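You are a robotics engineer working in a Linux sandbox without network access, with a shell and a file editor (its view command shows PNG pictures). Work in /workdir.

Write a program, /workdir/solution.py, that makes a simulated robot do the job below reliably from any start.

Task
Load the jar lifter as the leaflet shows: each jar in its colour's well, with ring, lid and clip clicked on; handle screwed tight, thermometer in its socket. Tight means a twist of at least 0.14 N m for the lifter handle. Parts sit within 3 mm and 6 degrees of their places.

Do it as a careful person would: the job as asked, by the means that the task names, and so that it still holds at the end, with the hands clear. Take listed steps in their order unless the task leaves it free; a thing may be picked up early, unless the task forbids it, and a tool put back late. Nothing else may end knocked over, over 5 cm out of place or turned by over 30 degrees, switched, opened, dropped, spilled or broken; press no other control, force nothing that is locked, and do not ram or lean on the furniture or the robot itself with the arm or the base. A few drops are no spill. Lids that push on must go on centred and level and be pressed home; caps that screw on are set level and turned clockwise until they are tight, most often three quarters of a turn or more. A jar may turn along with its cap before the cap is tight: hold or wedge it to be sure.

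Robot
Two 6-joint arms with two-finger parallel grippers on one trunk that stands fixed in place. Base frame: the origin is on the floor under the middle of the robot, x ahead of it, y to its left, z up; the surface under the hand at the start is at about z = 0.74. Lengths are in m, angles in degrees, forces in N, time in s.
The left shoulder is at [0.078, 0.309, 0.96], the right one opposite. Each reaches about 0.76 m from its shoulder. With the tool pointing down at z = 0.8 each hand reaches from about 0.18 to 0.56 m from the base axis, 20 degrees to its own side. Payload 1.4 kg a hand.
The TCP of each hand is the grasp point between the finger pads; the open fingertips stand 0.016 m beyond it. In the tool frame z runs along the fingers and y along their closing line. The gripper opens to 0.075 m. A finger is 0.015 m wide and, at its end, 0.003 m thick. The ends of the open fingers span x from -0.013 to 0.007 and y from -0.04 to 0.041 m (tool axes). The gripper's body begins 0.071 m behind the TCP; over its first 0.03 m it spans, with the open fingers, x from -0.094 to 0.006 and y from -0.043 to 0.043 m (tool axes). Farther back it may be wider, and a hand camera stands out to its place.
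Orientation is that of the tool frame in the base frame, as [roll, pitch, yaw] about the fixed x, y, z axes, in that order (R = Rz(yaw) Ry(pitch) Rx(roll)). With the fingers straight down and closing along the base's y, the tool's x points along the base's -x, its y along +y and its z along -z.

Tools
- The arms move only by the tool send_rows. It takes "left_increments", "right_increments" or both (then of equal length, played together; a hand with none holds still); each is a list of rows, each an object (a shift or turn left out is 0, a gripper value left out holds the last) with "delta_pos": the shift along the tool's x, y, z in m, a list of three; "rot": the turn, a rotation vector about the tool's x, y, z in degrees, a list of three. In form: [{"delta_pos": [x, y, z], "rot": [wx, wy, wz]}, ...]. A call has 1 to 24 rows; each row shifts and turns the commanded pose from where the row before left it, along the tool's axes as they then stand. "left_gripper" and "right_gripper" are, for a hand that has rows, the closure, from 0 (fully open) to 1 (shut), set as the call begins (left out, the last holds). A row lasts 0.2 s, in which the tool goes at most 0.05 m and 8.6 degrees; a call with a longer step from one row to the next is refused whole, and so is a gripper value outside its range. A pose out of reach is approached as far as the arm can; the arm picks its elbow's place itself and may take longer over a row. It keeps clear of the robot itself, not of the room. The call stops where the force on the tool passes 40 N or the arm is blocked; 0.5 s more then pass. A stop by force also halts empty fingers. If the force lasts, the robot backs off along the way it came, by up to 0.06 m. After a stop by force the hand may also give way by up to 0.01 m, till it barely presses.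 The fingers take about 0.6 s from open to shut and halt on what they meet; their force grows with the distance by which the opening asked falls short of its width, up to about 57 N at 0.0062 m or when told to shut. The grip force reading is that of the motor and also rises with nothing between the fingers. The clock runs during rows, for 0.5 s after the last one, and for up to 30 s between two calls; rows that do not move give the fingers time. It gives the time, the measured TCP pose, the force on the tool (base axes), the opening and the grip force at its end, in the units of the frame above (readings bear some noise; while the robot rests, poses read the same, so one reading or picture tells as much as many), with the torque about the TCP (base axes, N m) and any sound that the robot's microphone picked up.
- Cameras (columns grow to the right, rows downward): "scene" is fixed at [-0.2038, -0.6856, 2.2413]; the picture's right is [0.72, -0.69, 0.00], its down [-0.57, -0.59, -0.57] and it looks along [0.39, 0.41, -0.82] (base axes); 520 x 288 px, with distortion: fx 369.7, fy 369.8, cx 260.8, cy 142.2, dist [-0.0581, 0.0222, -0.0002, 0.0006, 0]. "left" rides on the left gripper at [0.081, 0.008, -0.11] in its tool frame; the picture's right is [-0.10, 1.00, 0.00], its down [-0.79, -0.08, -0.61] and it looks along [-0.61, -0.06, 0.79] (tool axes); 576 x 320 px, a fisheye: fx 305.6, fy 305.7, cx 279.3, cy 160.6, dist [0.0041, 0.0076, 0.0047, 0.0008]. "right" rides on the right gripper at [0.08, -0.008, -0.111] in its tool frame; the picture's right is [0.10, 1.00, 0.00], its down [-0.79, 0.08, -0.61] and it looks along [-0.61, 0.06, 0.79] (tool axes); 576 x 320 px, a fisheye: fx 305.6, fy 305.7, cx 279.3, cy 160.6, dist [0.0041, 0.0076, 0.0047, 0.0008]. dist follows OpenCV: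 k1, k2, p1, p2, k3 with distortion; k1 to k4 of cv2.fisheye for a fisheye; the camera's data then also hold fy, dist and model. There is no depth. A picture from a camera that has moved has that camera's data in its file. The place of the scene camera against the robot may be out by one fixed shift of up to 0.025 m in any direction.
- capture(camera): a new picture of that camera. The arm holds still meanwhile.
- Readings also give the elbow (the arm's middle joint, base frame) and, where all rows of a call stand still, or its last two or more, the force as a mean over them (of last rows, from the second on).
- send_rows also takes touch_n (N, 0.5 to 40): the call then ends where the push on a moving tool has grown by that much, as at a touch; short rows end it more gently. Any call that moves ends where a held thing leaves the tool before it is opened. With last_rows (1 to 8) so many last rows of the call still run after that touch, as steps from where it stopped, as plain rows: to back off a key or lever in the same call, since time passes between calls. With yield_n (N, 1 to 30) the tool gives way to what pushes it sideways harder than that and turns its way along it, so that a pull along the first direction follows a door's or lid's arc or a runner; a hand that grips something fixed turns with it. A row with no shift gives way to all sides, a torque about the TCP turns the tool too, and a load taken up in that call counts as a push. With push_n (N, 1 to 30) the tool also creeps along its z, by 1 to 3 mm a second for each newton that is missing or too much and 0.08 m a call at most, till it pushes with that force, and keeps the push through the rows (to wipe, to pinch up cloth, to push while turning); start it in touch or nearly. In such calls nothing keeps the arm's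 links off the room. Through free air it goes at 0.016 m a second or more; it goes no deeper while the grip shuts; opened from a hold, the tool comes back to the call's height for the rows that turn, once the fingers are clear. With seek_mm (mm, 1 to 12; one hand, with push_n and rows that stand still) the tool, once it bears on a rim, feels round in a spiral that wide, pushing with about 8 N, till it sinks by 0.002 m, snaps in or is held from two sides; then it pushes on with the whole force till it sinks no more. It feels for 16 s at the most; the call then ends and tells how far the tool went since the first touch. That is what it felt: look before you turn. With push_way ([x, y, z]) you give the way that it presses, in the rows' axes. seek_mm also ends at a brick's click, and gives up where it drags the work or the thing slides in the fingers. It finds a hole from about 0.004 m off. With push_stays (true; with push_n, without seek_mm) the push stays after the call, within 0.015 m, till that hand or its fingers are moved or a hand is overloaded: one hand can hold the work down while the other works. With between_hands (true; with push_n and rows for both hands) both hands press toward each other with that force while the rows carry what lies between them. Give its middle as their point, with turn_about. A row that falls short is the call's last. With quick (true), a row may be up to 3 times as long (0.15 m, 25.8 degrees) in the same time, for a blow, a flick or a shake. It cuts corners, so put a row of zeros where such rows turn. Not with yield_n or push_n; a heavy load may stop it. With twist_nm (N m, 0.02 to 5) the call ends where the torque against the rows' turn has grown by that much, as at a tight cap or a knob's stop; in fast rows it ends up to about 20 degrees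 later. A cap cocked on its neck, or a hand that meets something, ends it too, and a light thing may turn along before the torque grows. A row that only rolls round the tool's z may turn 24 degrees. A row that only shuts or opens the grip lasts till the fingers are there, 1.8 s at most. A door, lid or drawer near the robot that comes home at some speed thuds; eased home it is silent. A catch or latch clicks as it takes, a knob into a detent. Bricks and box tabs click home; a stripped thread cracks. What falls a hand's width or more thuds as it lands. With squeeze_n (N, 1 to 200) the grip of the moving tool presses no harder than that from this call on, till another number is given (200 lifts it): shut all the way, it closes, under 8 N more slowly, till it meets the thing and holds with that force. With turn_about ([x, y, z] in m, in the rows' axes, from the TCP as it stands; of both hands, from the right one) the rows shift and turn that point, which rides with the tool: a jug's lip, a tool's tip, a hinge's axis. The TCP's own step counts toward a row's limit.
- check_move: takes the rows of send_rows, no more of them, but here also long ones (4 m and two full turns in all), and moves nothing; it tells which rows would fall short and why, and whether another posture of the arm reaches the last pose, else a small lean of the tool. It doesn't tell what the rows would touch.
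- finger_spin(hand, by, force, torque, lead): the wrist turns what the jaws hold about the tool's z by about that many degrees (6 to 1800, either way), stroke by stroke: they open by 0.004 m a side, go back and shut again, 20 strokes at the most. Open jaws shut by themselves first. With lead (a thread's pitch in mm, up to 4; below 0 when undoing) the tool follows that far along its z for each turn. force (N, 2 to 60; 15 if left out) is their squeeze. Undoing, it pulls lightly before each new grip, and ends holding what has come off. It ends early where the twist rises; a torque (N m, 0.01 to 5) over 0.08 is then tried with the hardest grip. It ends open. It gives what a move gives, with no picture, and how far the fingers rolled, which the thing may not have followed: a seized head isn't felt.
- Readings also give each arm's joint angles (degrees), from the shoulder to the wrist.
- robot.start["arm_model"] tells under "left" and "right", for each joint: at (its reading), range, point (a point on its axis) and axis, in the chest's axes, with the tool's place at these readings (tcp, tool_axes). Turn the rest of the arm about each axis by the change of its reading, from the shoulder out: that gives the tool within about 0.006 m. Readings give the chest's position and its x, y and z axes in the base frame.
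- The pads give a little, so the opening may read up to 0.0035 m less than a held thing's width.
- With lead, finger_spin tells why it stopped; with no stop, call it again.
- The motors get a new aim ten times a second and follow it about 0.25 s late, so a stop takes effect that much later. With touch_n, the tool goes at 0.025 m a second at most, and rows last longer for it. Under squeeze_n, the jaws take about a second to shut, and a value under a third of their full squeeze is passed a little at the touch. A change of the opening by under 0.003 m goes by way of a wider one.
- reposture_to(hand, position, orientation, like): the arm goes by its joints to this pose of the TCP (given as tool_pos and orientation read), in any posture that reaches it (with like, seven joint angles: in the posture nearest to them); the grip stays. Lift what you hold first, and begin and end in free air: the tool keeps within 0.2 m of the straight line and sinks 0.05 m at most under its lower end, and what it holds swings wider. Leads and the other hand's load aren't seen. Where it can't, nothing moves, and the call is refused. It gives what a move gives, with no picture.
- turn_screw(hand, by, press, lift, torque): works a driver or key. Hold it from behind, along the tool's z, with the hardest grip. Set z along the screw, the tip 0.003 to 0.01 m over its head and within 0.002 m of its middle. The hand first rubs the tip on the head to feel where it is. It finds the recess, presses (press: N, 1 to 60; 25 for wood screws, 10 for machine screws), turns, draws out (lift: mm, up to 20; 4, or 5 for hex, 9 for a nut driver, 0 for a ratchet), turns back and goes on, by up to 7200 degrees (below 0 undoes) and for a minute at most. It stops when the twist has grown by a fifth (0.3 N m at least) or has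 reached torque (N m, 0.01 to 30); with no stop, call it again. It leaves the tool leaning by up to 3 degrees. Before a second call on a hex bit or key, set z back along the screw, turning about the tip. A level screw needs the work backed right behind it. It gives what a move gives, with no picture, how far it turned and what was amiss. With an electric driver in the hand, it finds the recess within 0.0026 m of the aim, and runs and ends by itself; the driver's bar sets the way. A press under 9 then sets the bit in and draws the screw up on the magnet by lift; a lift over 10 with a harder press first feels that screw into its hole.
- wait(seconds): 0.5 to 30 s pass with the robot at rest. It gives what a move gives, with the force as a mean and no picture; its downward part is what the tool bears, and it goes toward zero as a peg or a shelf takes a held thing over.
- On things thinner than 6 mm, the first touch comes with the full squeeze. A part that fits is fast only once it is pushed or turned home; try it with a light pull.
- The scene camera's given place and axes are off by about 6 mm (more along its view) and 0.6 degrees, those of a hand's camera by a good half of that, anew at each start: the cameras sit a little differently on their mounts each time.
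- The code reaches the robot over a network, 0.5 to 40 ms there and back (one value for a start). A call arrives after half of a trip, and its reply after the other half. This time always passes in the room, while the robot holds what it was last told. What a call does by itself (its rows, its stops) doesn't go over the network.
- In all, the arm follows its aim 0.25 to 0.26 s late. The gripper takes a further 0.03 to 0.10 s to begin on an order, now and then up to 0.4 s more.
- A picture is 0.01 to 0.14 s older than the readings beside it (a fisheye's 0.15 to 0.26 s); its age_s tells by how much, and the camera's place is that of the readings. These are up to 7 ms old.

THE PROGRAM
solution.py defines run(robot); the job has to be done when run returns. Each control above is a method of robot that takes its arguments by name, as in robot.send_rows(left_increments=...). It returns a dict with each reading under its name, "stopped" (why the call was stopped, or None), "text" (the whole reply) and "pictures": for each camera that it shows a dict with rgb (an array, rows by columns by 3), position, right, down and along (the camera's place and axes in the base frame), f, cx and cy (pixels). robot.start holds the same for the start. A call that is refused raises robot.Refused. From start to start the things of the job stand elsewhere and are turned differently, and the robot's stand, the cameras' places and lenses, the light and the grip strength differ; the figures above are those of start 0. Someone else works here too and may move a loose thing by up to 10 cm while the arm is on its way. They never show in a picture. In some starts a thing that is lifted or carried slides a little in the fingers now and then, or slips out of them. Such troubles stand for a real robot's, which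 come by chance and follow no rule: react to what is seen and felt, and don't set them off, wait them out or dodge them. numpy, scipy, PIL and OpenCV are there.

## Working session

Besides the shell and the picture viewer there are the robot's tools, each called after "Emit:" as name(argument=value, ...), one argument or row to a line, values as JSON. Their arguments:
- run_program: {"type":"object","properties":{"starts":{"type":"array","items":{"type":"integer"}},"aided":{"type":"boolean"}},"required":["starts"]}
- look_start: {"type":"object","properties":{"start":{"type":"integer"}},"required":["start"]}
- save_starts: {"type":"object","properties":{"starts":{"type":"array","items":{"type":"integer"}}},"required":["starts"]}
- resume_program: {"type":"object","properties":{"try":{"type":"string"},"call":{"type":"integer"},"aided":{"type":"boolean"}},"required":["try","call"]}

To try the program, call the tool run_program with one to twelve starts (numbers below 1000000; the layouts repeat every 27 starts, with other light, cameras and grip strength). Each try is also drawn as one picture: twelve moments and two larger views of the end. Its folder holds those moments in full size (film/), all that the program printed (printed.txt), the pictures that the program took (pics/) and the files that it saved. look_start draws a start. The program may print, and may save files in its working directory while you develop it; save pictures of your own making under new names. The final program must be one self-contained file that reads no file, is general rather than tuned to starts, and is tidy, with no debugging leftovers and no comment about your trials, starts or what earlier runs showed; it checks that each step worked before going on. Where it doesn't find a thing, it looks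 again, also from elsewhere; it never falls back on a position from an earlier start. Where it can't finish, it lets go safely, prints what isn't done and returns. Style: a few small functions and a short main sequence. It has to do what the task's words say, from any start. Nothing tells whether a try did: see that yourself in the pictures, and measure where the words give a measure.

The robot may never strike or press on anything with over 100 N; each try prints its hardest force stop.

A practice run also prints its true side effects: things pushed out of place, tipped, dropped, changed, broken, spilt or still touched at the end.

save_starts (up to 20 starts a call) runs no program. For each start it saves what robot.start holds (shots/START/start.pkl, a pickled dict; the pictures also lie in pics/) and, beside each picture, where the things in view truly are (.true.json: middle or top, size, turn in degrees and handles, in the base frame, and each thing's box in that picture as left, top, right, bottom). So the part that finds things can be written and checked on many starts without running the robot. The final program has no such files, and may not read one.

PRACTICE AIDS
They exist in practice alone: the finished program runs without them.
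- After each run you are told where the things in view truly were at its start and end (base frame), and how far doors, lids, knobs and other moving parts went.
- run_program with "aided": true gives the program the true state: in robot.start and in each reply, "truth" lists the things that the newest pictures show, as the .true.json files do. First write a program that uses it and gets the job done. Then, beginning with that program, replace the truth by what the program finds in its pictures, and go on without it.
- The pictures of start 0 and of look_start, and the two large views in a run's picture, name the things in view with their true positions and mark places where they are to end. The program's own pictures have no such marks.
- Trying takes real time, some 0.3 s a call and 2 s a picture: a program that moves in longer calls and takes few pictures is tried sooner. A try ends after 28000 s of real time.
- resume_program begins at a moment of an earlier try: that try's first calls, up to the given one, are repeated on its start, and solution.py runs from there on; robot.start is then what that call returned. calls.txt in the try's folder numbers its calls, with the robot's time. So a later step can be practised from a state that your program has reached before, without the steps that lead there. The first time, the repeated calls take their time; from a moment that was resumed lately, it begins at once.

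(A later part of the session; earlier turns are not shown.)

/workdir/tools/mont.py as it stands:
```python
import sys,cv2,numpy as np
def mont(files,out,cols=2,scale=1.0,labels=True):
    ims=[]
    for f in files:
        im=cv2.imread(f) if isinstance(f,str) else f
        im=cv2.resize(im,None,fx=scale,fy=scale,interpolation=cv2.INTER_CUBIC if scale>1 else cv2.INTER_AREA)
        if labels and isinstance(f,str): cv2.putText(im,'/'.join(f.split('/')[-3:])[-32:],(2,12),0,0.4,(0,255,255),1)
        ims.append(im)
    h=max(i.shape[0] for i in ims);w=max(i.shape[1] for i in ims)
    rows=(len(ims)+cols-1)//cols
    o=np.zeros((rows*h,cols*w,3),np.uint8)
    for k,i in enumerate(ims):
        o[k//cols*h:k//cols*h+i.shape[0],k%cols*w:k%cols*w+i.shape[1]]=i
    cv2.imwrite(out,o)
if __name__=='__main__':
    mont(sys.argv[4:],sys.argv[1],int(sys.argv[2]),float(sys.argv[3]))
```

```bash
cd /workdir && cat src/e_world.py src/i_look.py
```

```text
# ---------------------------------------------------------------------------------------- world


class World:
    """The filter's state and covariance, and the things whose poses it holds."""

    def __init__(self):
        self.state, self.cov, self.random = np.zeros(0), np.zeros((0, 0)), np.random.default_rng(0)
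        self.arms, self.things = [], [Thing(self, "shelf")]
        self.stock = [Thing(self, kind) for kind in STOCK]
        self.lifter, self.stale, self.errand = self.stock[0], True, None

    def loose(self, kinds=STOCK):
        """The things that are known to stand or lie on the table."""
        return [thing for thing in self.things if thing.base is self and thing.kind in kinds]

    def claim(self, spread):
        """Add states with these standard deviations, and return their indices."""
        count = len(spread)
        self.state, self.cov = np.pad(self.state, (0, count)), np.pad(self.cov, (0, count))
        slots = np.arange(len(self.state))[-count:]
        self.fade(slots, spread, 0)
        return slots

    def fade(self, slots, spread, keep=1.0):
        """Keep a share of what is known about some states, and add fresh doubt."""
        scale = np.ones(len(self.state))
        scale[slots] = keep
        self.state, self.cov = self.state * scale, self.cov * np.outer(scale, scale)
        self.cov[slots, slots] += np.square(spread)

    def pose(self, state=None):
        return np.eye(4)

    def unhidden(self, points, eye, things):
        depth = np.zeros(len(points))
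        for thing in things:
            local = moved(inverse(thing.pose()), np.vstack([points, eye]))
            depth += sum(s.passed(local[:-1], local[-1]) for s in thing.solids if s.paint != "glass")
        return depth < 0.5

    def gaps(self, points, skip=(), floor=0):
        """How far each point is from the table and from the things."""
        flat = points.reshape(-1, 3)
        gaps, squares = flat[:, 2] - floor, size(flat) ** 2
        for thing in set(self.things) - set(skip) if len(flat) else ():
            pose = thing.pose()
            near, = np.nonzero(squares - flat @ (2 * spot(pose)) < (thing.extent + 70) ** 2 - size(spot(pose)) ** 2)
            if len(near):
                gaps[near] = np.minimum(gaps[near], thing.gap(moved(inverse(pose), flat[near])) - thing.berth)
        return gaps.reshape(points.shape[:-1])


class Thing:
    """Some solids that ride on a base: the world, a hand or another thing."""

    def __init__(self, world, kind, solids=None):
        self.world, self.kind, self.solids = world, kind, solids or SHAPES[kind]
        self.skin = np.vstack([solid.skin for solid in self.solids])
        self.slots, self.extent = world.claim([0.01] * 6), size(self.skin).max()
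        self.base, self.pivot, self.place = world, np.eye(4), np.eye(4)
        self.berth, self.shoves, self.fallen = {"hand": 30, "shelf": 32}.get(kind, 0), 0, False

    def rides_on(self, thing):
        return self is thing or isinstance(self.base, Thing) and self.base.rides_on(thing)

    def gap(self, points):
        return np.min([solid.gap(points) for solid in self.solids], 0)

    def put(self, base, pose, spread, pivot=None):
        """Set it on a base; the spread is along and about the axes of a pivot, or else of the base."""
        place = inverse(base.pose()) @ pose
        self.base, self.pivot = base, shift(*spot(place)) if pivot is None else inverse(base.pose()) @ pivot
        self.place = inverse(self.pivot) @ place
        self.world.fade(self.slots, spread, 0)
        return self

    def askew(self, pose):
        """Whether it, or a rod's head, would lean on something at this pose; rings also lie true on their pegs."""
        if self.kind in RODS:
            return ((pose - LIES[self.kind][0]) @ RODS[self.kind])[2, 3] > 4
        rests = [lie for lie in LIES[self.kind] if abs(lie[2, :3]).max() > 0.98] + [shift(z=20)] * (self.kind == "ring")
        return self.kind in HOLDS and size((rests - pose)[:, 2] * [20, 20, 20, 1]).min() > 2.5

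    def lay(self, pose, doubt):
        """Set it on the table; a rod's tip may also rest on something."""
        if self.askew(pose):
            return self.put(self.world, pose, [doubt] * 3 + [70 * doubt / self.extent] * 3, shift(*moved(pose, self.skin).mean(0)))
        yaw = doubt * 40 / self.extent * (self.kind in TURNS or abs(pose[2, 2]) < 0.5) + 0.01
        if self.kind not in RODS:
            return self.put(self.world, pose, [doubt, doubt, 0.02, 0.04, 0.04, yaw])
        head = pose @ RODS[self.kind] @ turn("z", angle(-pose[2, 0], pose[2, 1]))
        head[2, 3] = (LIES[self.kind][0] @ RODS[self.kind])[2, 3]
        return self.put(self.world, head @ inverse(RODS[self.kind]), [doubt, doubt, 0.5, doubt / 2, 0.04, yaw], head @ turn("x", -85))

    def jolt(self, distance):
        """Allow for its having slid about so far on the table or in the fingers."""
        on_table, in_fingers = [1, 1, 0, (self.kind in RODS) / 2, 0, self.kind in TURNS], [0.7, 0.07, 0.7, 0.3, 1.4, 0.3]
        self.world.fade(self.slots, distance * np.array(on_table if self.base is self.world else in_fingers))

    def pose(self, state=None):
        state = self.world.state if state is None else state
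        return self.base.pose(state) @ self.pivot @ nudged(np.eye(4), state[..., self.slots]) @ self.place


class Match:
    """The best fit of a thing to a picture, within what the filter allows."""

    def __init__(self, picture, thing):
        self.picture, self.thing, self.world = picture, thing, thing.world
        self.mask = picture.inside if thing.kind == "fingers" else picture.free
        self.edge = self.colour = self.seen = self.merit = 0.0
        self.z = np.zeros(6)
        root = np.linalg.cholesky(self.world.cov + 1e-9 * np.eye(len(self.world.cov)))
        doubt = step_between(self.relative(self.world.state), self.relative(self.world.state + root.T / 100))
        self.modes = np.linalg.svd(doubt, full_matrices=False)[0].T @ root.T
        ray = np.linspace(spot(picture.camera), spot(thing.pose()), 20)
        self.screens = [t for t in self.world.things if t not in (thing, picture.hand.body)
                        and np.min(size(ray - spot(t.pose())) - np.linspace(10, 10 + thing.extent, 20)) < t.extent]
        if self.outline(loosely=True):
            fits = [copy.copy(self).fit(z) for z in (self.z, self.search())]
            vars(self).update(vars(max(fits, key=lambda m: m.merit - 0.003 * m.z @ m.z)))
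            self.merit *= size(self.z) < 5.5

    def fit(self, z):
        self.z = z
        if all(self.outline() and self.refine(reach) for reach in (3, 2)):
            self.edge = np.mean(self.trust * np.exp(-self.miss**2 / 2))
            fits = [lookup(self.picture.paint(p), self.pixels(skin)[0]).mean() for p, skin in self.skins.items()]
            self.colour = np.mean(fits or self.edge)
            self.merit = 0.8 * self.edge + 0.2 * self.colour
        return self

    def relative(self, state):
        return inverse(self.picture.hand.camera(state)) @ self.thing.pose(state)

    def states(self):
        """The filter's state for this fit, and that state changed a little by each of the six modes of doubt."""
        return self.world.state + (self.z + np.eye(7, 6, -1) / 100) @ self.modes

    def pixels(self, points):
        """Where points of the thing show, and how that changes with the modes."""
        pixels = self.picture.project(moved(self.relative(self.states()), points))
        return pixels[0], (pixels[1:] - pixels[0]) * 100

    def outline(self, loosely=False):
        """Choose the edge and skin points that can be seen; False if they are too few."""
        thing, mask = self.thing, self.picture.inside if loosely else self.mask
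        eye = spot(inverse(self.relative(self.world.state + self.z @ self.modes)))

        def bare(points, things):
            return self.world.unhidden(moved(thing.pose(), points), moved(thing.pose(), eye)[0], things)

        lines = np.vstack([s.edges(eye) for s in thing.solids])
        lines = lines[bare(lines[:, :3], [thing])]
        shown = bare(lines[:, :3], self.screens) & lookup(self.mask, self.pixels(lines[:, :3])[0])
        self.points, self.seen = lines[shown, :3], shown.mean()
        along = self.pixels(self.points + lines[shown, 3:] / 10)[0] - self.pixels(self.points)[0]
        du, dv = (along / (size(along)[:, None] + 1e-9)).T
        self.normals, self.grain = np.stack([dv, -du], 1), np.stack([du * du - dv * dv, 2 * du * dv], 1)
        self.skins = {}
        for paint in sorted({s.paint for s in thing.solids} & set(PAINTS)):
            skin = np.vstack([s.skin for s in thing.solids if s.paint == paint])
            skin = skin[bare(skin, self.screens + [thing]) & lookup(self.picture.free, self.pixels(skin)[0])]
            if len(skin) > 3:
                self.skins[paint] = skin[::1 + len(skin) // 40]
        return len(self.points) >= 12

    def search(self):
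        """Try many poses against ever sharper maps of edges and paints."""
        rng, few = np.random.default_rng(0), slice(None, None, 1 + len(self.points) // 150)
        best, width = np.zeros((1, 6)), 1.3 * np.eye(6)
        for sigma in (6, 3, 1.5, 0.8):
            start, slopes = self.pixels(self.points[few])
            axes, spread, _ = np.linalg.svd(slopes.reshape(6, -1) / np.sqrt(len(start)), full_matrices=False)
            if spread[0] < 1.5 * sigma and sigma > 1:
                continue
            z = best[rng.integers(len(best), size=1500)] + rng.normal(size=(1500, 6)) @ width
            grain = blurred(self.picture.grain * self.mask[..., None], sigma)
            score = np.sum(lookup(grain, start + np.tensordot(z - self.z, slopes, 1)) * self.grain[few], 2).mean(1)
            for paint, skin in self.skins.items():
                start, slopes = self.pixels(skin)
                fits = lookup(blurred(self.picture.paint(paint), sigma), start + np.tensordot(z - self.z, slopes, 1))
                score += 0.6 * fits.mean(1) / len(self.skins)
            best = z[np.argsort(0.004 * np.sum(z * z, 1) - score)[:15]]
            self.z, width = best[0], (axes * np.minimum(0.7, 0.8 * sigma / (spread + 1e-9))).T
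        return self.z

    def refine(self, reach):
        start = self.pixels(self.points)[0]
        offset, found = self.picture.edges_near(start, self.normals, reach)
        goal = start + self.normals * offset[:, None]
        self.trust = found * (np.sum(lookup(self.picture.grain, goal) * self.grain, 1) / 0.4).clip(0, 1)
        for _ in range(4):
            pixels, slopes = self.pixels(self.points)
            self.miss, rows = np.sum((goal - pixels) * self.normals, 1), np.sum(slopes * self.normals, 2)
            weight = self.trust / (1 + (4 * self.miss / reach) ** 2) / (0.3 + len(goal) / 150)
            self.information = (rows * weight) @ rows.T + np.eye(6)
            self.z = self.z + np.linalg.solve(self.information, rows @ (weight * self.miss) - self.z)
            if self.thing.kind in RODS:
                self.keep_above_table()
        return True

    def keep_above_table(self):
        heights = (self.thing.pose(self.states()) - LIES[self.thing.kind][0])[:, 2, 3]
        slopes = (heights[1:] - heights[0]) * 100
        way = np.linalg.solve(self.information, slopes)
        self.z = self.z - way * min(0, heights[0]) / (slopes @ way + 0.01)

    def accept(self):
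        self.world.state = self.world.state + self.z @ self.modes
        self.world.cov = self.world.cov - self.modes.T @ (np.eye(6) - inverse(self.information)) @ self.modes


def sight(picture, thing):
    """Update the filter if a picture shows a thing; False if it plainly isn't there, None if it can't be told."""
    world, cov, match = thing.world, thing.world.cov, Match(picture, thing)
    if match.seen > 0.3 and match.merit < 0.78 and thing.kind in STOCK and not isinstance(thing.base, Thing):
        thing.jolt(7)
        jolted = Match(picture, thing)
        match, world.cov = (jolted, world.cov) if jolted.merit > max(match.merit, 0.42) + 0.08 else (match, cov)
    if match.seen > 0.15 and match.merit > 0.42:
        match.accept()
        return True
    return False if match.seen > 0.6 else None


PLAY = np.array([0.1, 0.08, 0.08, 0.12, 0.12, 0.12])
BACKLASH = np.array([0.17, 0, 0, 0.1, 0.1, 0.05])
STIFFNESS = np.radians([80, 80, 80, 10, 10, 10])  # N m per degree


class Hand:
    """Where a hand truly is: its motors' readings, corrected by the filter."""

    def __init__(self, world, side):
        self.world, self.side, self.joints, self.aim = world, side, np.zeros(6), np.zeros(6)
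        self.offset, self.sag = world.claim([0.8, 0.8, 1, 2, 2, 2]), world.claim([0.01, 0.1, 0.2, 0.4, 0.4, 0.01])
        self.foot, self.mount = world.claim([10, 3, 3, 0.3, 0.8, 0.01]), world.claim([3, 2, 3.5, 0.3, 0.3, 0.3])
        self.play, self.table_tints = world.claim(PLAY), []
        self.sign = np.sign(SHOULDER[side][1])
        self.lens = shift(80.3, 7.9 * self.sign, -110.8) @ turn("z", 90 + 5.6 * self.sign) @ turn("x", -37.74)

    def pose(self, state=None):
        x = self.world.state if state is None else state
        joints = self.joints + self.lash + x[..., self.offset] + x[..., self.sag] * self.load + x[..., self.play]
        return self.footing(x) @ frames(self.side, joints)[6]

    def footing(self, state):
        foot = shift(*SHOULDER[self.side])
        return nudged(foot, state[..., self.foot]) @ inverse(foot)

    def error_at(self, joints):
        x = self.world.state
        return x[self.offset] + x[self.sag] * weight_torques(frames(self.side, joints))

    def frames_at(self, joints):
        return self.footing(self.world.state) @ np.array(frames(self.side, joints + self.error_at(joints)))

    def joints_to(self, tool):
        joints = joints_for(self.side, inverse(self.footing(self.world.state)) @ tool)
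        return joints - self.error_at(joints)

    def camera(self, state):
        return self.pose(state) @ nudged(self.lens, state[..., self.mount])

    def locate(self, tool):
        joints = joints_for(self.side, tool)
        keep = np.exp(-np.abs(joints - self.joints) / 3)
        self.world.fade(self.play, PLAY * np.sqrt(1 - keep**2), keep)
        self.joints, self.load = joints, weight_torques(frames(self.side, joints))
        self.lash = BACKLASH * np.tanh((self.load - STIFFNESS * (self.aim - joints)) / np.repeat([0.2, 0.05], 3))



# --------------------------------------------------------------------------------- looking round

# Where the left hand goes to see its half of the table: x, y, z, yaw, tilt.
LOOKOUTS = np.array([(400, 70, 220, -15, 8), (250, 140, 250, -20, -3), (220, 380, 250, 15, -3),
                     (400, 440, 240, 20, 3), (470, 250, 220, -5, 10)])


def overview(world, stray):
    """Pictures of the whole table, from the lookouts or from places some way off them."""
    for arm in world.arms:
        arm.other.travel(arm.other.home)
        for x, y, z, yaw, tilt in LOOKOUTS + stray * world.random.uniform([0, -50, 0, -20, 0], [50, 50, 20, 20, 12], (5, 5)):
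            tool = shift(x, y * arm.sign, z) @ turn("z", yaw * arm.sign) @ turn("y", -tilt) @ DOWN
            if np.isfinite(arm.strain(tool[None], 75, berth=10)):
                arm.travel(tool, 0)
                yield arm.picture()


def surroundings(thing, reach):
    return middle(thing)[:2] + [[-reach], [reach]]


def scrutinize(thing):
    """Look for a thing from close by, around the place where it is thought to be."""
    world, pictures = thing.world, []
    for arm in world.arms:
        if size(middle(thing) - SHOULDER[arm.side]) < max(720, remoteness(thing) + 60):
            arm.other.travel(arm.other.home)
            pictures += [arm.picture() for _ in vantages(arm, middle(thing) + [0, 0, thing.pose()[2, 3] + 15], [thing])]
    return Finder(world, pictures, surroundings(thing, 110)).find(thing)


def rummage(thing, finder):
    """Find a thing that may have fallen: where it seems to lie, or else where it was lost."""
    known, lost = thing in thing.world.things, thing.pose()
    finders = [Finder(thing.world, finder.pictures, surroundings(thing, 200))] * known + [finder]
    if any([finder.find(thing, least=0.42) for finder in finders]) and scrutinize(thing):
        return True
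    return known and scrutinize(thing.lay(lost, 5))


def survey(world):
    """Find everything that stands on the table; look again from elsewhere while something is missing."""
    leaning = [thing for thing in world.loose() if thing.askew(thing.pose()) and not thing.fallen]  # known from close by
    sought = sorted((t for t in world.stock if t.base is world and t not in leaning), key=lambda thing: thing.fallen)
    for stray in (0.3, 1, 1):
        finder = Finder(world, list(overview(world, stray)))
        for thing in list(sought):
            if rummage(thing, finder) if thing.fallen else finder.find(thing):
                sought.remove(thing)
            thing.fallen = thing in sought and thing.kind in HOLDS and (thing in world.things or stray == 1)
        if not sought:
            break
    world.things[:] = [thing for thing in world.things if thing not in sought or thing.kind not in HOLDS]
    world.stale = False


def circle_lifter(arm, views):
    """View the lifter from these distances, yaws and tilts."""
    lifter = arm.world.lifter
    for n, (distance, yaw, tilt) in enumerate(views):
        away = spot(lifter.pose()) - SHOULDER[arm.side]
        tilts = tilt + np.clip((size(away[:2]) - 470) / 4, 0, 30) + np.arange(0, 30, 5)
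        tools = shift(*spot(lifter.pose()) + [0, 0, 30]) @ turn("z", angle(away[1], away[0]) + yaw) @ turn("y", -tilts) @ DOWN @ shift(z=-distance)
        arm.travel(tools[np.isfinite(arm.strain(tools, 75)).argmax()], 75 * (n % 2))
        picture = arm.picture()
        arm.fit_fingers(picture)
        if not sight(picture, lifter):
            raise Setback("the lifter is not where it was")


def calibrate(world):
    """Find the lifter and learn both arms' errors on it; the last view shows that it has stayed put."""
    found = (p for p in overview(world, 0.3) if Finder(world, [p]).find(world.lifter, 25))
    picture = next(found, None)
    if not picture:
        raise Setback("the lifter is nowhere to be seen")
    first = next(arm for arm in world.arms if arm.side == picture.hand.side)
    views = [(170, 0, 10), (130, 40, 8), (130, -40, 8), (130, 0, 30), (190, -15, -8), (100, 0, 3)]
    for arm, count in ((first, 6), (first.other, 6), (first, 1)):
        arm.other.travel(arm.other.home)
        circle_lifter(arm, views[:count])


def watch(arm, *things):
    """See that these things and their neighbours are where they should be; False if they are all hidden."""
    picture, world = arm.picture(), arm.world
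    if arm.held:
        arm.held.jolt(1.4)
        sight(picture, arm.held)
    near = [t for t in world.loose() if t not in things and size(spot(t.pose()) - spot(arm.pose())) < 200]
    seen = {thing: sight(picture, thing) for thing in (*things, *near)}
    for thing in seen:
        if seen[thing] is False and thing.base is world:
            before = thing.pose()
            seen[thing] = not thing.fallen and Finder(world, [picture], surroundings(thing, 260)).find(thing)
            if not seen[thing] and thing in things or size(moved(thing.pose() - before, thing.skin)).max() > 12:
                thing.fallen = thing.kind in HOLDS
                raise Setback(f"the {thing.kind} is not where it was")
    return any(seen[thing] for thing in things)


def viewpoints(arm, points, things):
    """Free tool poses whose cameras see the first of some points, and the share of them all that each sees."""
    arm.grip(0)
    picture, away = arm.picture(), points[0] - SHOULDER[arm.side]
    yaw, tilt, aside, ahead, far = arm.world.random.uniform([-80, -10, -38, 15, 170], [80, 50, 38, 35, 380], (1500, 5)).T
    in_view = spot(arm.lens) + spot(turn("y", -ahead) @ turn("x", aside) @ shift(z=far))
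    tools = shift(*points[0]) @ turn("z", angle(away[1], away[0]) + yaw) @ turn("y", -tilt) @ DOWN @ shift(*-in_view.T)
    tools = tools[arm.strain(tools, 0, berth=15) < 1][:300]
    seen = lookup(picture.free, picture.project(moved(inverse(tools @ arm.lens), points)))
    screens = [t for t in arm.world.things if t not in (arm.body, *things) and size(spot(t.pose()) - points[0]) < 300]
    seen &= np.reshape([arm.world.unhidden(points, eye, screens) for eye in spot(tools @ arm.lens)], seen.shape) > 0
    return tools[seen[:, 0]], seen[seen[:, 0]].mean(1)


def vantages(arm, foot, things):
    """Take a hand to two places, far apart, from which it sees a point and what stands over it."""
    tools, shares = viewpoints(arm, foot + np.vstack([between([0, 0, 0], [0, 0, 100], 10), 50 * circle(1, 1) - [0, 0, 8]]), things)
    rays = spot(tools @ arm.lens) - foot
    squares = size(rays)[:, None, None] ** 2
    worth = (np.eye(3) * squares - rays[:, None] * rays[..., None]) * (300 * shares[:, None, None] / squares) ** 2
    doubt = np.trace(inverse(worth[:, None] + worth + np.eye(3) / 100)[..., :2, :2], 0, 2, 3)
    ranking = doubt.min(1, initial=np.inf).argsort()
    for _ in range(2):
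        for chosen in itertools.islice((n for n in ranking[:30] if arm.route(tools[n], 0) is not None), 1):
            arm.travel(tools[chosen])
            yield
            ranking = doubt[chosen].argsort()


def observe(arm, foot, things):
    """Look at a part on or over its seat from two sides; False if it or its base isn't seen."""
    seen = [arm.look(*things) for _ in vantages(arm, foot, things)]
    return any(any(view[:-1]) for view in seen) and any(view[-1] for view in seen)
```

```bash
cd /workdir && cat exp/dev.py exp/none.py; cat tools/q4.py; cat tools/f1.py; cat tools/mk2.sh
```

```text
# ---- dev tail
import pickle, sys, traceback, copyreg, time, gzip
np.set_printoptions(precision=1,suppress=True,linewidth=200,floatmode='fixed',legacy='1.25')
FRUITS={k:v[0] for k,v in JARS.items()}
KIND={'jar lifter':'lifter','bottled plum jar':'plum jar','bottled apricot jar':'apricot jar','bottled gooseberry jar':'gooseberry jar','rubber ring':'ring','bottling lid':'lid','spring clip':'clip','lifter handle':'handle','bottling thermometer':'thermometer','ring board':'board','drilled block':'block'}
def true_pose(t):
    c=np.array(t['centre'])*1000-[0,0,TABLE];k=KIND[t['name']]
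    return shift(*c)@turn('z',t['yaw'])@turn('x',t['tilt'] if k in('handle','thermometer') and t['tilt']>60 else 0)@shift(z=-t['size'][2]*500)
def objects(w): return [w]+w.arms+[a.body for a in w.arms]+[a.fingers for a in w.arms]+w.things[:1]+w.stock
def freeze(w):
    O=objects(w);ids={id(o):i for i,o in enumerate(O)}
    A=[{k:(ids.get(id(v)) if k=='held' else v) for k,v in vars(a).items() if k not in('robot','world','body','fingers','reply')} for a in w.arms]
    T=[{k:(ids.get(id(v),0) if k=='base' else v) for k,v in vars(t).items() if k not in('world','solids','skin')} for t in O[3:]]
    return dict(stale=w.stale,state=w.state,cov=w.cov,arms=A,all=T,known=[ids[id(t)] for t in w.things],rng=w.random.bit_generator.state)
def unfreeze(d,robot):
    w=World();A=[Arm(robot,w,s) for s in SHOULDER];O=objects(w)
    for a,v in zip(A,d['arms']): vars(a).update(v);a.held=O[v['held']] if v['held'] else None;a.body.solids=gripper(round(a.opening))
    for t,v in zip(O[3:],d['all']): vars(t).update(v);t.base=O[v['base']]
    w.state,w.cov,w.things=d['state'],d['cov'],[O[i] for i in d['known']];w.random.bit_generator.state=d['rng'];w.stale=d.get('stale',False);return w
def nm(a):
    if isinstance(a,Thing): return a.kind+('%d'%(a.world.stock.index(a)%3) if a.kind in('ring','lid','clip') else '')
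    if isinstance(a,Hand): return a.side[0].upper()
    if isinstance(a,Picture): return 'pic'+nm(a.hand)
    if isinstance(a,Grasp): return '<%s w%d lean%.0f c%.1f>'%(nm(a.arm),a.hold.width,angle(-a.tool[2,0],-a.tool[2,2]),a.cost)
    if isinstance(a,Seat): return '['+a.kind+'/'+a.base.kind[:4]+']'
    if isinstance(a,np.ndarray): return str(spot(a).round().astype(int)) if a.shape==(4,4) else str(a) if a.size<9 else '..'
    if isinstance(a,(list,tuple)): return '('+' '.join(map(nm,a))+')' if len(a)<6 else '..'
    return '%.2f'%a if isinstance(a,float) else str(a) if isinstance(a,(int,str,bool,np.bool_,type(None))) else ''
def traced(f):
    def g(*a,**k):
        say('>',f.__name__,*map(nm,a))
        try: r=f(*a,**k)
        except Setback as e:
            if not hasattr(e,'told'): e.told=1;say('SETBACK',f.__name__,e)
            raise
        if r is not None: say('<',f.__name__,nm(r))
        return r
    return g
def instrument():
    G=globals()
    for n in 'rummage haul calibrate survey pick put_down observe insert inspect tighten rake uncover recover release fill clear_away review'.split():
        if n in G: G[n]=traced(G[n])
    winit=World.__init__
    def winit2(s): winit(s);SPY.w=s
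    World.__init__=winit2
    def after(name,f):
        g=G[name]
        def h(*a,**k):
            n=len(SPY.log);r=g(*a,**k);f(r,SPY.log[n:],*a);return r
        G[name]=h
    off=lambda seat,p:step_between(seat.pose(),p.pose())
    F=lambda a,r:np.array(r.get(a.side+'_mean force',r[a.side+'_force']))
    after('aim',lambda r,L,a,seat,*_:say('AIM',off(seat,a.held),'calls',len(L)))
    after('rub',lambda r,L,a,seat,f,_:say('RUB',f,off(seat,a.held)))
    for n in('press_home','catch_thread'): after(n,lambda r,L,a,seat,*_:say('HOME',r,off(seat,a.held),'Fz',np.array([F(a,l[2])[2] for l in L]),a.heard))
    after('insert',lambda r,L,a,seat:say('SEATED',nm(seat),off(seat,seat.part)))
    after('stroke',lambda r,L,a,s,_,span,sq:say('STROKE',span,sq,[round(100*l[2][a.side+'_torque'][2]) for l in L if l[2][a.side+'_opening']<.034],terr(s.part),terr(s.base).split('at')[-1]))
    after('inspect',lambda r,L,a,seat,p:say('INSPECT',r,off(seat,p)))
    after('approach',lambda r,L,a,t,tool,o:say('AT',step_between(t.pose()@tool,a.pose()),'q',a.joints.round().astype(int),'cant%.0f'%np.degrees(np.arcsin(abs(a.pose()[2,1]))),'droop',a.droop))
    after('clasp',lambda r,L,a,w,sq:None if r else say('CLASP',w,a.opening))
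    after('best_shove',lambda r,L,a,t:say('SHOVE',nm(a),'r%.0f'%remoteness(t),'c%.0f'%r[0],r[2][:2],'tilt%.0f'%np.degrees(np.arccos(-r[1][2,2]))))
    find,sight0,init=Finder.find,sight,Match.__init__;last=[0]
    def init2(s,*a): init(s,*a);last.append(s)
    acc=Match.accept
    def acc2(s): acc(s);s.taken=1
    Match.accept=acc2
    merits=[0];check=Finder.check;Finder.check=lambda s,t:merits.append(check(s,t)) or merits[-1]
    def find2(s,t,*a,**k): del merits[1:];r=find(s,t,*a,**k);del last[:];say('FIND' if t.fallen else 'find',nm(t),r,'%.2f'%max(merits),terr(t,SPY.all[-200:]) if r else '');return r
    def sight2(p,t):
        b=t.pose();del last[:];r=sight0(p,t);j=len(last)>1 and hasattr(last[1],'taken');m=last[j]
        if m.seen>.1: say('JOLT m%.2f'%last[0].merit if j else ' see',nm(p.hand),nm(t),r,'m%.2f c%.2f s%.2f z%.1f'%(m.merit,m.colour,m.seen,size(m.z)),step_between(b,t.pose())[:5],terr(t))
        return r
    pinit=Picture.__init__
    def pinit2(s,data,hand):
        pickle.dump(dict(freeze(hand.world),cam=hand.side,pic=data,truth=SPY.truth),gzip.open('snap%04d.pkl'%SPY.n,'wb',1));pinit(s,data,hand)
    Picture.__init__=pinit2
    Finder.find,G['sight'],Match.__init__=find2,sight2,init2
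CAP=1800
class Spy:
    def __init__(s,robot):
        global SPY;SPY=s;s.r=robot;s.start=robot.start;s.Refused=robot.Refused;s.n=0;s.truth=robot.start.get('truth',[]);s.all=list(s.truth);s.w=None;s.t=0;s.log=[]
    def __getattr__(s,name):
        def call(**kw):
            if s.n>=CAP: raise RuntimeError('cap')
            r=getattr(s.r,name)(**kw);s.n+=1;s.t=r.get('time',s.t)
            if name=='capture':
                s.truth=r.get('truth') or [];s.all+=s.truth
            else:
                s.log.append((s.n,kw,{k:v for k,v in r.items() if k not in('pictures','truth')}))
                odd=[l for l in r['text'].split('\n') if 'out of reach' in l or not l.startswith(('left','right','chest','time','stops so','stopped'))]
                if odd or r['stopped']: say('  !!',(r['stopped'] or '')[:90],odd)
            return r
        return call
def say(*a): print('[%d]'%SPY.n,' '.join(' '.join('%.2f'%x if isinstance(x,float) else str(x) for x in a).split(' ')).replace('True','T').replace('False','F').replace('   ',' ').replace('  ',' ').replace('  ',' ').replace('[ ','['),file=open('log.txt','a'))
def terr(th,truth=None):
    T=[t for t in (truth or SPY.truth) if KIND.get(t['name'])==th.kind]
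    if not T: return nm(th.pose())
    c=spot(th.pose()@shift(z=T[0]['size'][2]*500));t=min(T,key=lambda t:size(np.array(t['centre'])*1000-[0,0,TABLE]-c));p=np.array(t['centre'])*1000-[0,0,TABLE]
    return 'err%s at%s t%s/%.1f y%.0f'%(c-p,p.round().astype(int),t['tilt'],np.degrees(np.arccos(min(1,th.pose()[2,2]))),t['yaw'])
def from_truth(w,spread=2.):
    TT=[]
    for t in SPY.all[::-1]:
        if t['name'] in KIND and not any(o['name']==t['name'] and np.allclose(o['centre'],t['centre'],atol=0.02) for o in TT): TT.append(t)
    for t in TT:
        k=KIND[t['name']];rod=k in('handle','thermometer');P=true_pose(t)
        if any(o.kind==k and size(spot(o.pose())-spot(P))<20 for o in w.things): continue
        w.things.append(Thing(w,k).put(w,P,[.3,.3,.05,.02,.02,.4] if k=='lifter' else [spread,spread,1,1,1,1] if rod else [spread,spread,.1,.05,.05,1.5 if k in('clip','block','board') else .01],P@shift(z=100*rod)))
main=run
def run(robot):
    instrument()
    try: main(Spy(robot))
    except Exception as e: say('cap' if str(e)=='cap' else traceback.format_exc()[-700:]);print(repr(e))
    pickle.dump(SPY.log,open('log.pkl','wb'));say('cpu',time.process_time())

# q4.py RUN lastsnap kind : rerun the rough find on the last 10 pictures
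import sys;sys.path.insert(0,'/workdir/tools')
from core import *
def pics(run,n,cnt):
    S=[k for k in snaps(run) if k<=n][-cnt:];w,a,p,T=snap(run,S[-1]);P=[];TT=[]
    for k in S:
        w2,a2,p2,T=snap(run,k);TT+=T;h=copy.copy(w.arms[a2.side=='right']);h.joints,h.lash,h.load,h.opening=a2.joints,a2.lash,a2.load,a2.opening;P.append(Picture(p2.data,h))
    return w,P,TT
if __name__=='__main__':
  for arg in sys.argv[1:]:
    run,n,kind=arg.split(':');w,P,TT=pics('031_start'+run,int(n),10)
    th=[t for t in w.stock if t.kind==kind and t.fallen][0]
    for F in (Finder(w,P,surroundings(th,200)),Finder(w,P)):
        R=[0];ck=F.check;F.check=lambda t:R.append(ck(t)) or R[-1];t0=time.time()
        print(arg,F.find(th,least=.42),'%.2f'%max(R),nm(th.pose()),terr(th,TT),'%.0fs'%(time.time()-t0))
exec(open('/workdir/tools/core.py').read());exec(open('/workdir/tools/u1.py').read().split("if __name__")[0].replace('from core import *',''))
from lay import things
KIND.update({'leaflet':'leaflet','stoneware cup':'cup','jam sugar box':'sugar'})
WANT=['ring','ring','ring','board','block',*JARS,'lid','lid','lid','handle','clip','clip','clip','thermometer']
def err(kind,pose,T):
    E=[size(spot(pose@shift(0,96*(kind=='leaflet'),t['size'][2]*500))-np.array(t['centre'])*1000+[0,0,TABLE]) for t in T if KIND.get(t['name'])==kind]
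    return min(E or [-1])
if __name__=='__main__':
  for run in sys.argv[1:]:
    w,P,T=surveyed(run);T+=things(int(run.split('start')[1])%27);w.things=[t for t in w.things if t.kind in('shelf','lifter')];F=Finder(w,P);t0=time.time();out=[]
    for k in WANT:
        t=Thing(w,k);ok=F.find(t);e=err(k,t.pose(),T) if ok else 999

        if F.note<.63 or e>5: out.append('%s %.2f err%d'%(k,F.note,e))
    t1=time.time();pickle.dump([(t.kind,t.pose()) for t in w.things if t.kind in STOCK],open('view/lay%d.pkl'%(int(run.split('start')[1])%27),'wb'))
    print(run,'%ds'%(t1-t0),' | '.join(out))
#!/bin/bash
# mock on layouts, print condensed logs
cd /workdir; printf '%s\n' "$@" | xargs -P2 -I{} sh -c "timeout ${T:-280} python3 tools/mock2.py {} > /tmp/mockout{} 2>&1"
for n in "$@"; do echo "== $(tail -1 /tmp/mockout$n)"; grep -E "${G:-direct|pick|SETBACK|Error|cpu|observe}" /tmp/mock$n/log.txt | cut -c1-${C:-110} | head -${H:-14}; done
```

```bash
cd /workdir && cat tools/core.py; timeout 500 python3 tools/q4.py 108:313:handle 117:414:handle 2>&1 | tail -8; ls runs | tail -30 | tr '\n' ' '; grep -n "survey\|find" runs/032_start134/log.txt | head -24
```

```text
import glob,sys,os,pickle,time
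os.environ['OMP_NUM_THREADS']=os.environ['OPENBLAS_NUM_THREADS']='1'
sys.path.insert(0,'/workdir/tools')
from mont import mont
for _f in sorted(glob.glob('/workdir/src/[a-y]_*.py')): exec(compile(open(_f).read(),_f,'exec'))
cv2.setNumThreads(1)
np.set_printoptions(precision=2,suppress=True,linewidth=200)
exec(open('/workdir/exp/dev.py').read())
def draw(m,w=None,zoom=320,text=''):
    px=m.pixels(m.points)[0]
    if len(px)==0: return np.zeros((zoom,zoom,3),'u1')
    c=(px.min(0)+px.max(0))/2;w=w or max(np.ptp(px,axis=0).max()*1.15+10,40);s=zoom/w
    im=cv2.warpAffine(m.picture.data['rgb'][...,::-1].copy(),np.array([[-s,0,zoom/2+s*c[0]],[0,-s,zoom/2+s*c[1]]]),(zoom,zoom),flags=cv2.INTER_CUBIC)
    g=m.trust*np.exp(-m.miss**2/2) if hasattr(m,'miss') and len(m.miss)==len(px) else np.zeros(len(px))
    for p,k in zip(px,g): cv2.circle(im,tuple(np.round((zoom/2-s*(p-c))*16).astype(int)),14,(0,255,0) if k>.5 else (255,0,0),-1,cv2.LINE_AA,4)
    cv2.putText(im,'%s e%.2f c%.2f s%.2f z%.1f'%(text,m.edge,m.colour,m.seen,size(m.z)),(2,12),0,0.42,(0,255,255),1)
    return im

class Dummy:
    start=pickle.load(open('/workdir/shots/0/start.pkl','rb'))
def thaw(f):
    d=pickle.load(gzip.open(f))
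    if 'all' in d: w=unfreeze(d,Dummy)
    else:
        w=World();A=[Arm(Dummy,w,s) for s in SHOULDER]
        for t in d['things']: t['kind']+=' jar'*(t['kind']+' jar' in JARS)
        w.things=w.things[1:]+[Thing(w,t['kind']) for t in d['things'][2:]];O=[w]+w.arms+w.things
        for a,v in zip(A,d['arms']): vars(a).update(v);a.held=O[v['held']] if v['held'] else None;a.body.solids=gripper(round(a.opening))
        for t,v in zip(w.things,d['things']): vars(t).update(v);t.base=O[v['base']]
        w.state,w.cov=d['state'],d['cov'];w.lifter=next(t for t in w.things if t.kind=='lifter')
    a=w.arms[d['cam']=='right'];return w,a,Picture(d['pic'],a),d['truth']
def snap(run,n): return thaw('/workdir/runs/%s/snap%04d.pkl'%(run,n))
def snaps(run): return sorted(int(f[-8:-4]) for f in glob.glob('/workdir/runs/%s/snap*.pkl'%run))
108:313:handle False 0.38 [324   6  57] err[ 62.9 489.5 118.3] at[ 262 -482   12] t86/1.3 y152 7s
108:313:handle True 0.60 [ 220 -547    7] err[-5.6 -2.3  0.3] at[ 262 -482   12] t86/85.9 y152 10s
117:414:handle False 0.33 [319  32  58] err[ 18.1 399.5 104.5] at[ 301 -366   26] t74/1.1 y146 12s
117:414:handle True 0.57 [ 257 -426    7] err[-11.6   2.5   0.2] at[ 301 -366   26] t74/74.8 y146 11s
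030_start94 030_start95 030_start96 030_start97 030_start98 030_start99 031_start105 031_start106 031_start107 031_start108 031_start109 031_start110 031_start111 031_start112 031_start114 031_start116 031_start117 031_start118 032_start132 032_start133 032_start134 032_start135 032_start136 032_start137 032_start138 032_start139 032_start141 032_start143 032_start144 032_start145 2:[3] find lifter T 0.68 err[1.6 -0.2 -0.0] at[430 116 21] t0/0.0 y-81
29:[37] > survey 
30:[63] find lifter T 0.85 err[-2.3 1.1 -0.0] at[430 116 21] t0/0.0 y-81
31:[63] find ring1 T 0.88 err[-2.6 0.7 0.0] at[435 -69 22] t0/0.0 y-90
32:[63] find ring2 T 0.85 err[-2.8 0.2 -0.0] at[435 -155 22] t0/0.0 y-90
33:[63] find ring0 T 0.66 err[-3.7 -0.3 0.0] at[434 -242 22] t0/0.0 y-89
34:[63] find board T 0.70 err[-2.9 -1.7 -0.0] at[435 -155 12] t0/0.0 y-90
35:[63] find block T 0.69 [621 -101 0]
36:[63] find gooseberry jar T 0.74 err[-5.8 0.8 0.5] at[247 210 41] t0/0.0 y138
37:[63] find apricot jar T 0.76 err[-11.7 -0.4 0.5] at[533 548 41] t0/0.0 y42
38:[63] find plum jar T 0.65 err[-9.0 2.1 0.5] at[622 14 41] t0/0.0 y-174
39:[63] find lid0 T 0.78 err[-6.8 -1.0 0.5] at[290 -164 7] t0/0.0 y-153
40:[63] find lid1 T 0.80 err[-6.8 1.9 0.5] at[571 -266 7] t0/0.0 y1
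41:[63] find lid2 T 0.82 err[-10.3 2.0 0.5] at[616 172 7] t0/0.0 y48
42:[63] find handle T 0.67 err[-7.5 1.6 0.3] at[551 -146 12] t86/85.8 y-106
43:[63] find clip1 T 0.74 err[-9.4 0.2 -0.0] at[389 355 19] t0/0.0 y-43
44:[63] find clip2 T 0.75 err[-10.1 -0.2 -0.0] at[503 407 19] t0/0.0 y145
45:[63] find clip0 T 0.78 err[-8.7 1.3 -0.0] at[579 288 19] t0/0.0 y-140
46:[63] find thermometer F 0.48 
47:[88] find thermometer T 0.68 err[-7.4 -0.3 -1.2] at[431 -221 34] t104/103.0 y94
54:[131] > survey 
55:[157] find lifter T 0.86 err[-7.1 -0.2 -0.0] at[325 45 21] t0/0.0 y-82
56:[157] find ring1 T 0.89 err[-6.8 0.9 0.0] at[435 -69 22] t0/0.0 y-90
57:[157] find ring2 T 0.84 err[-5.5 -0.4 -0.0] at[435 -155 22] t0/0.0 y-90
```

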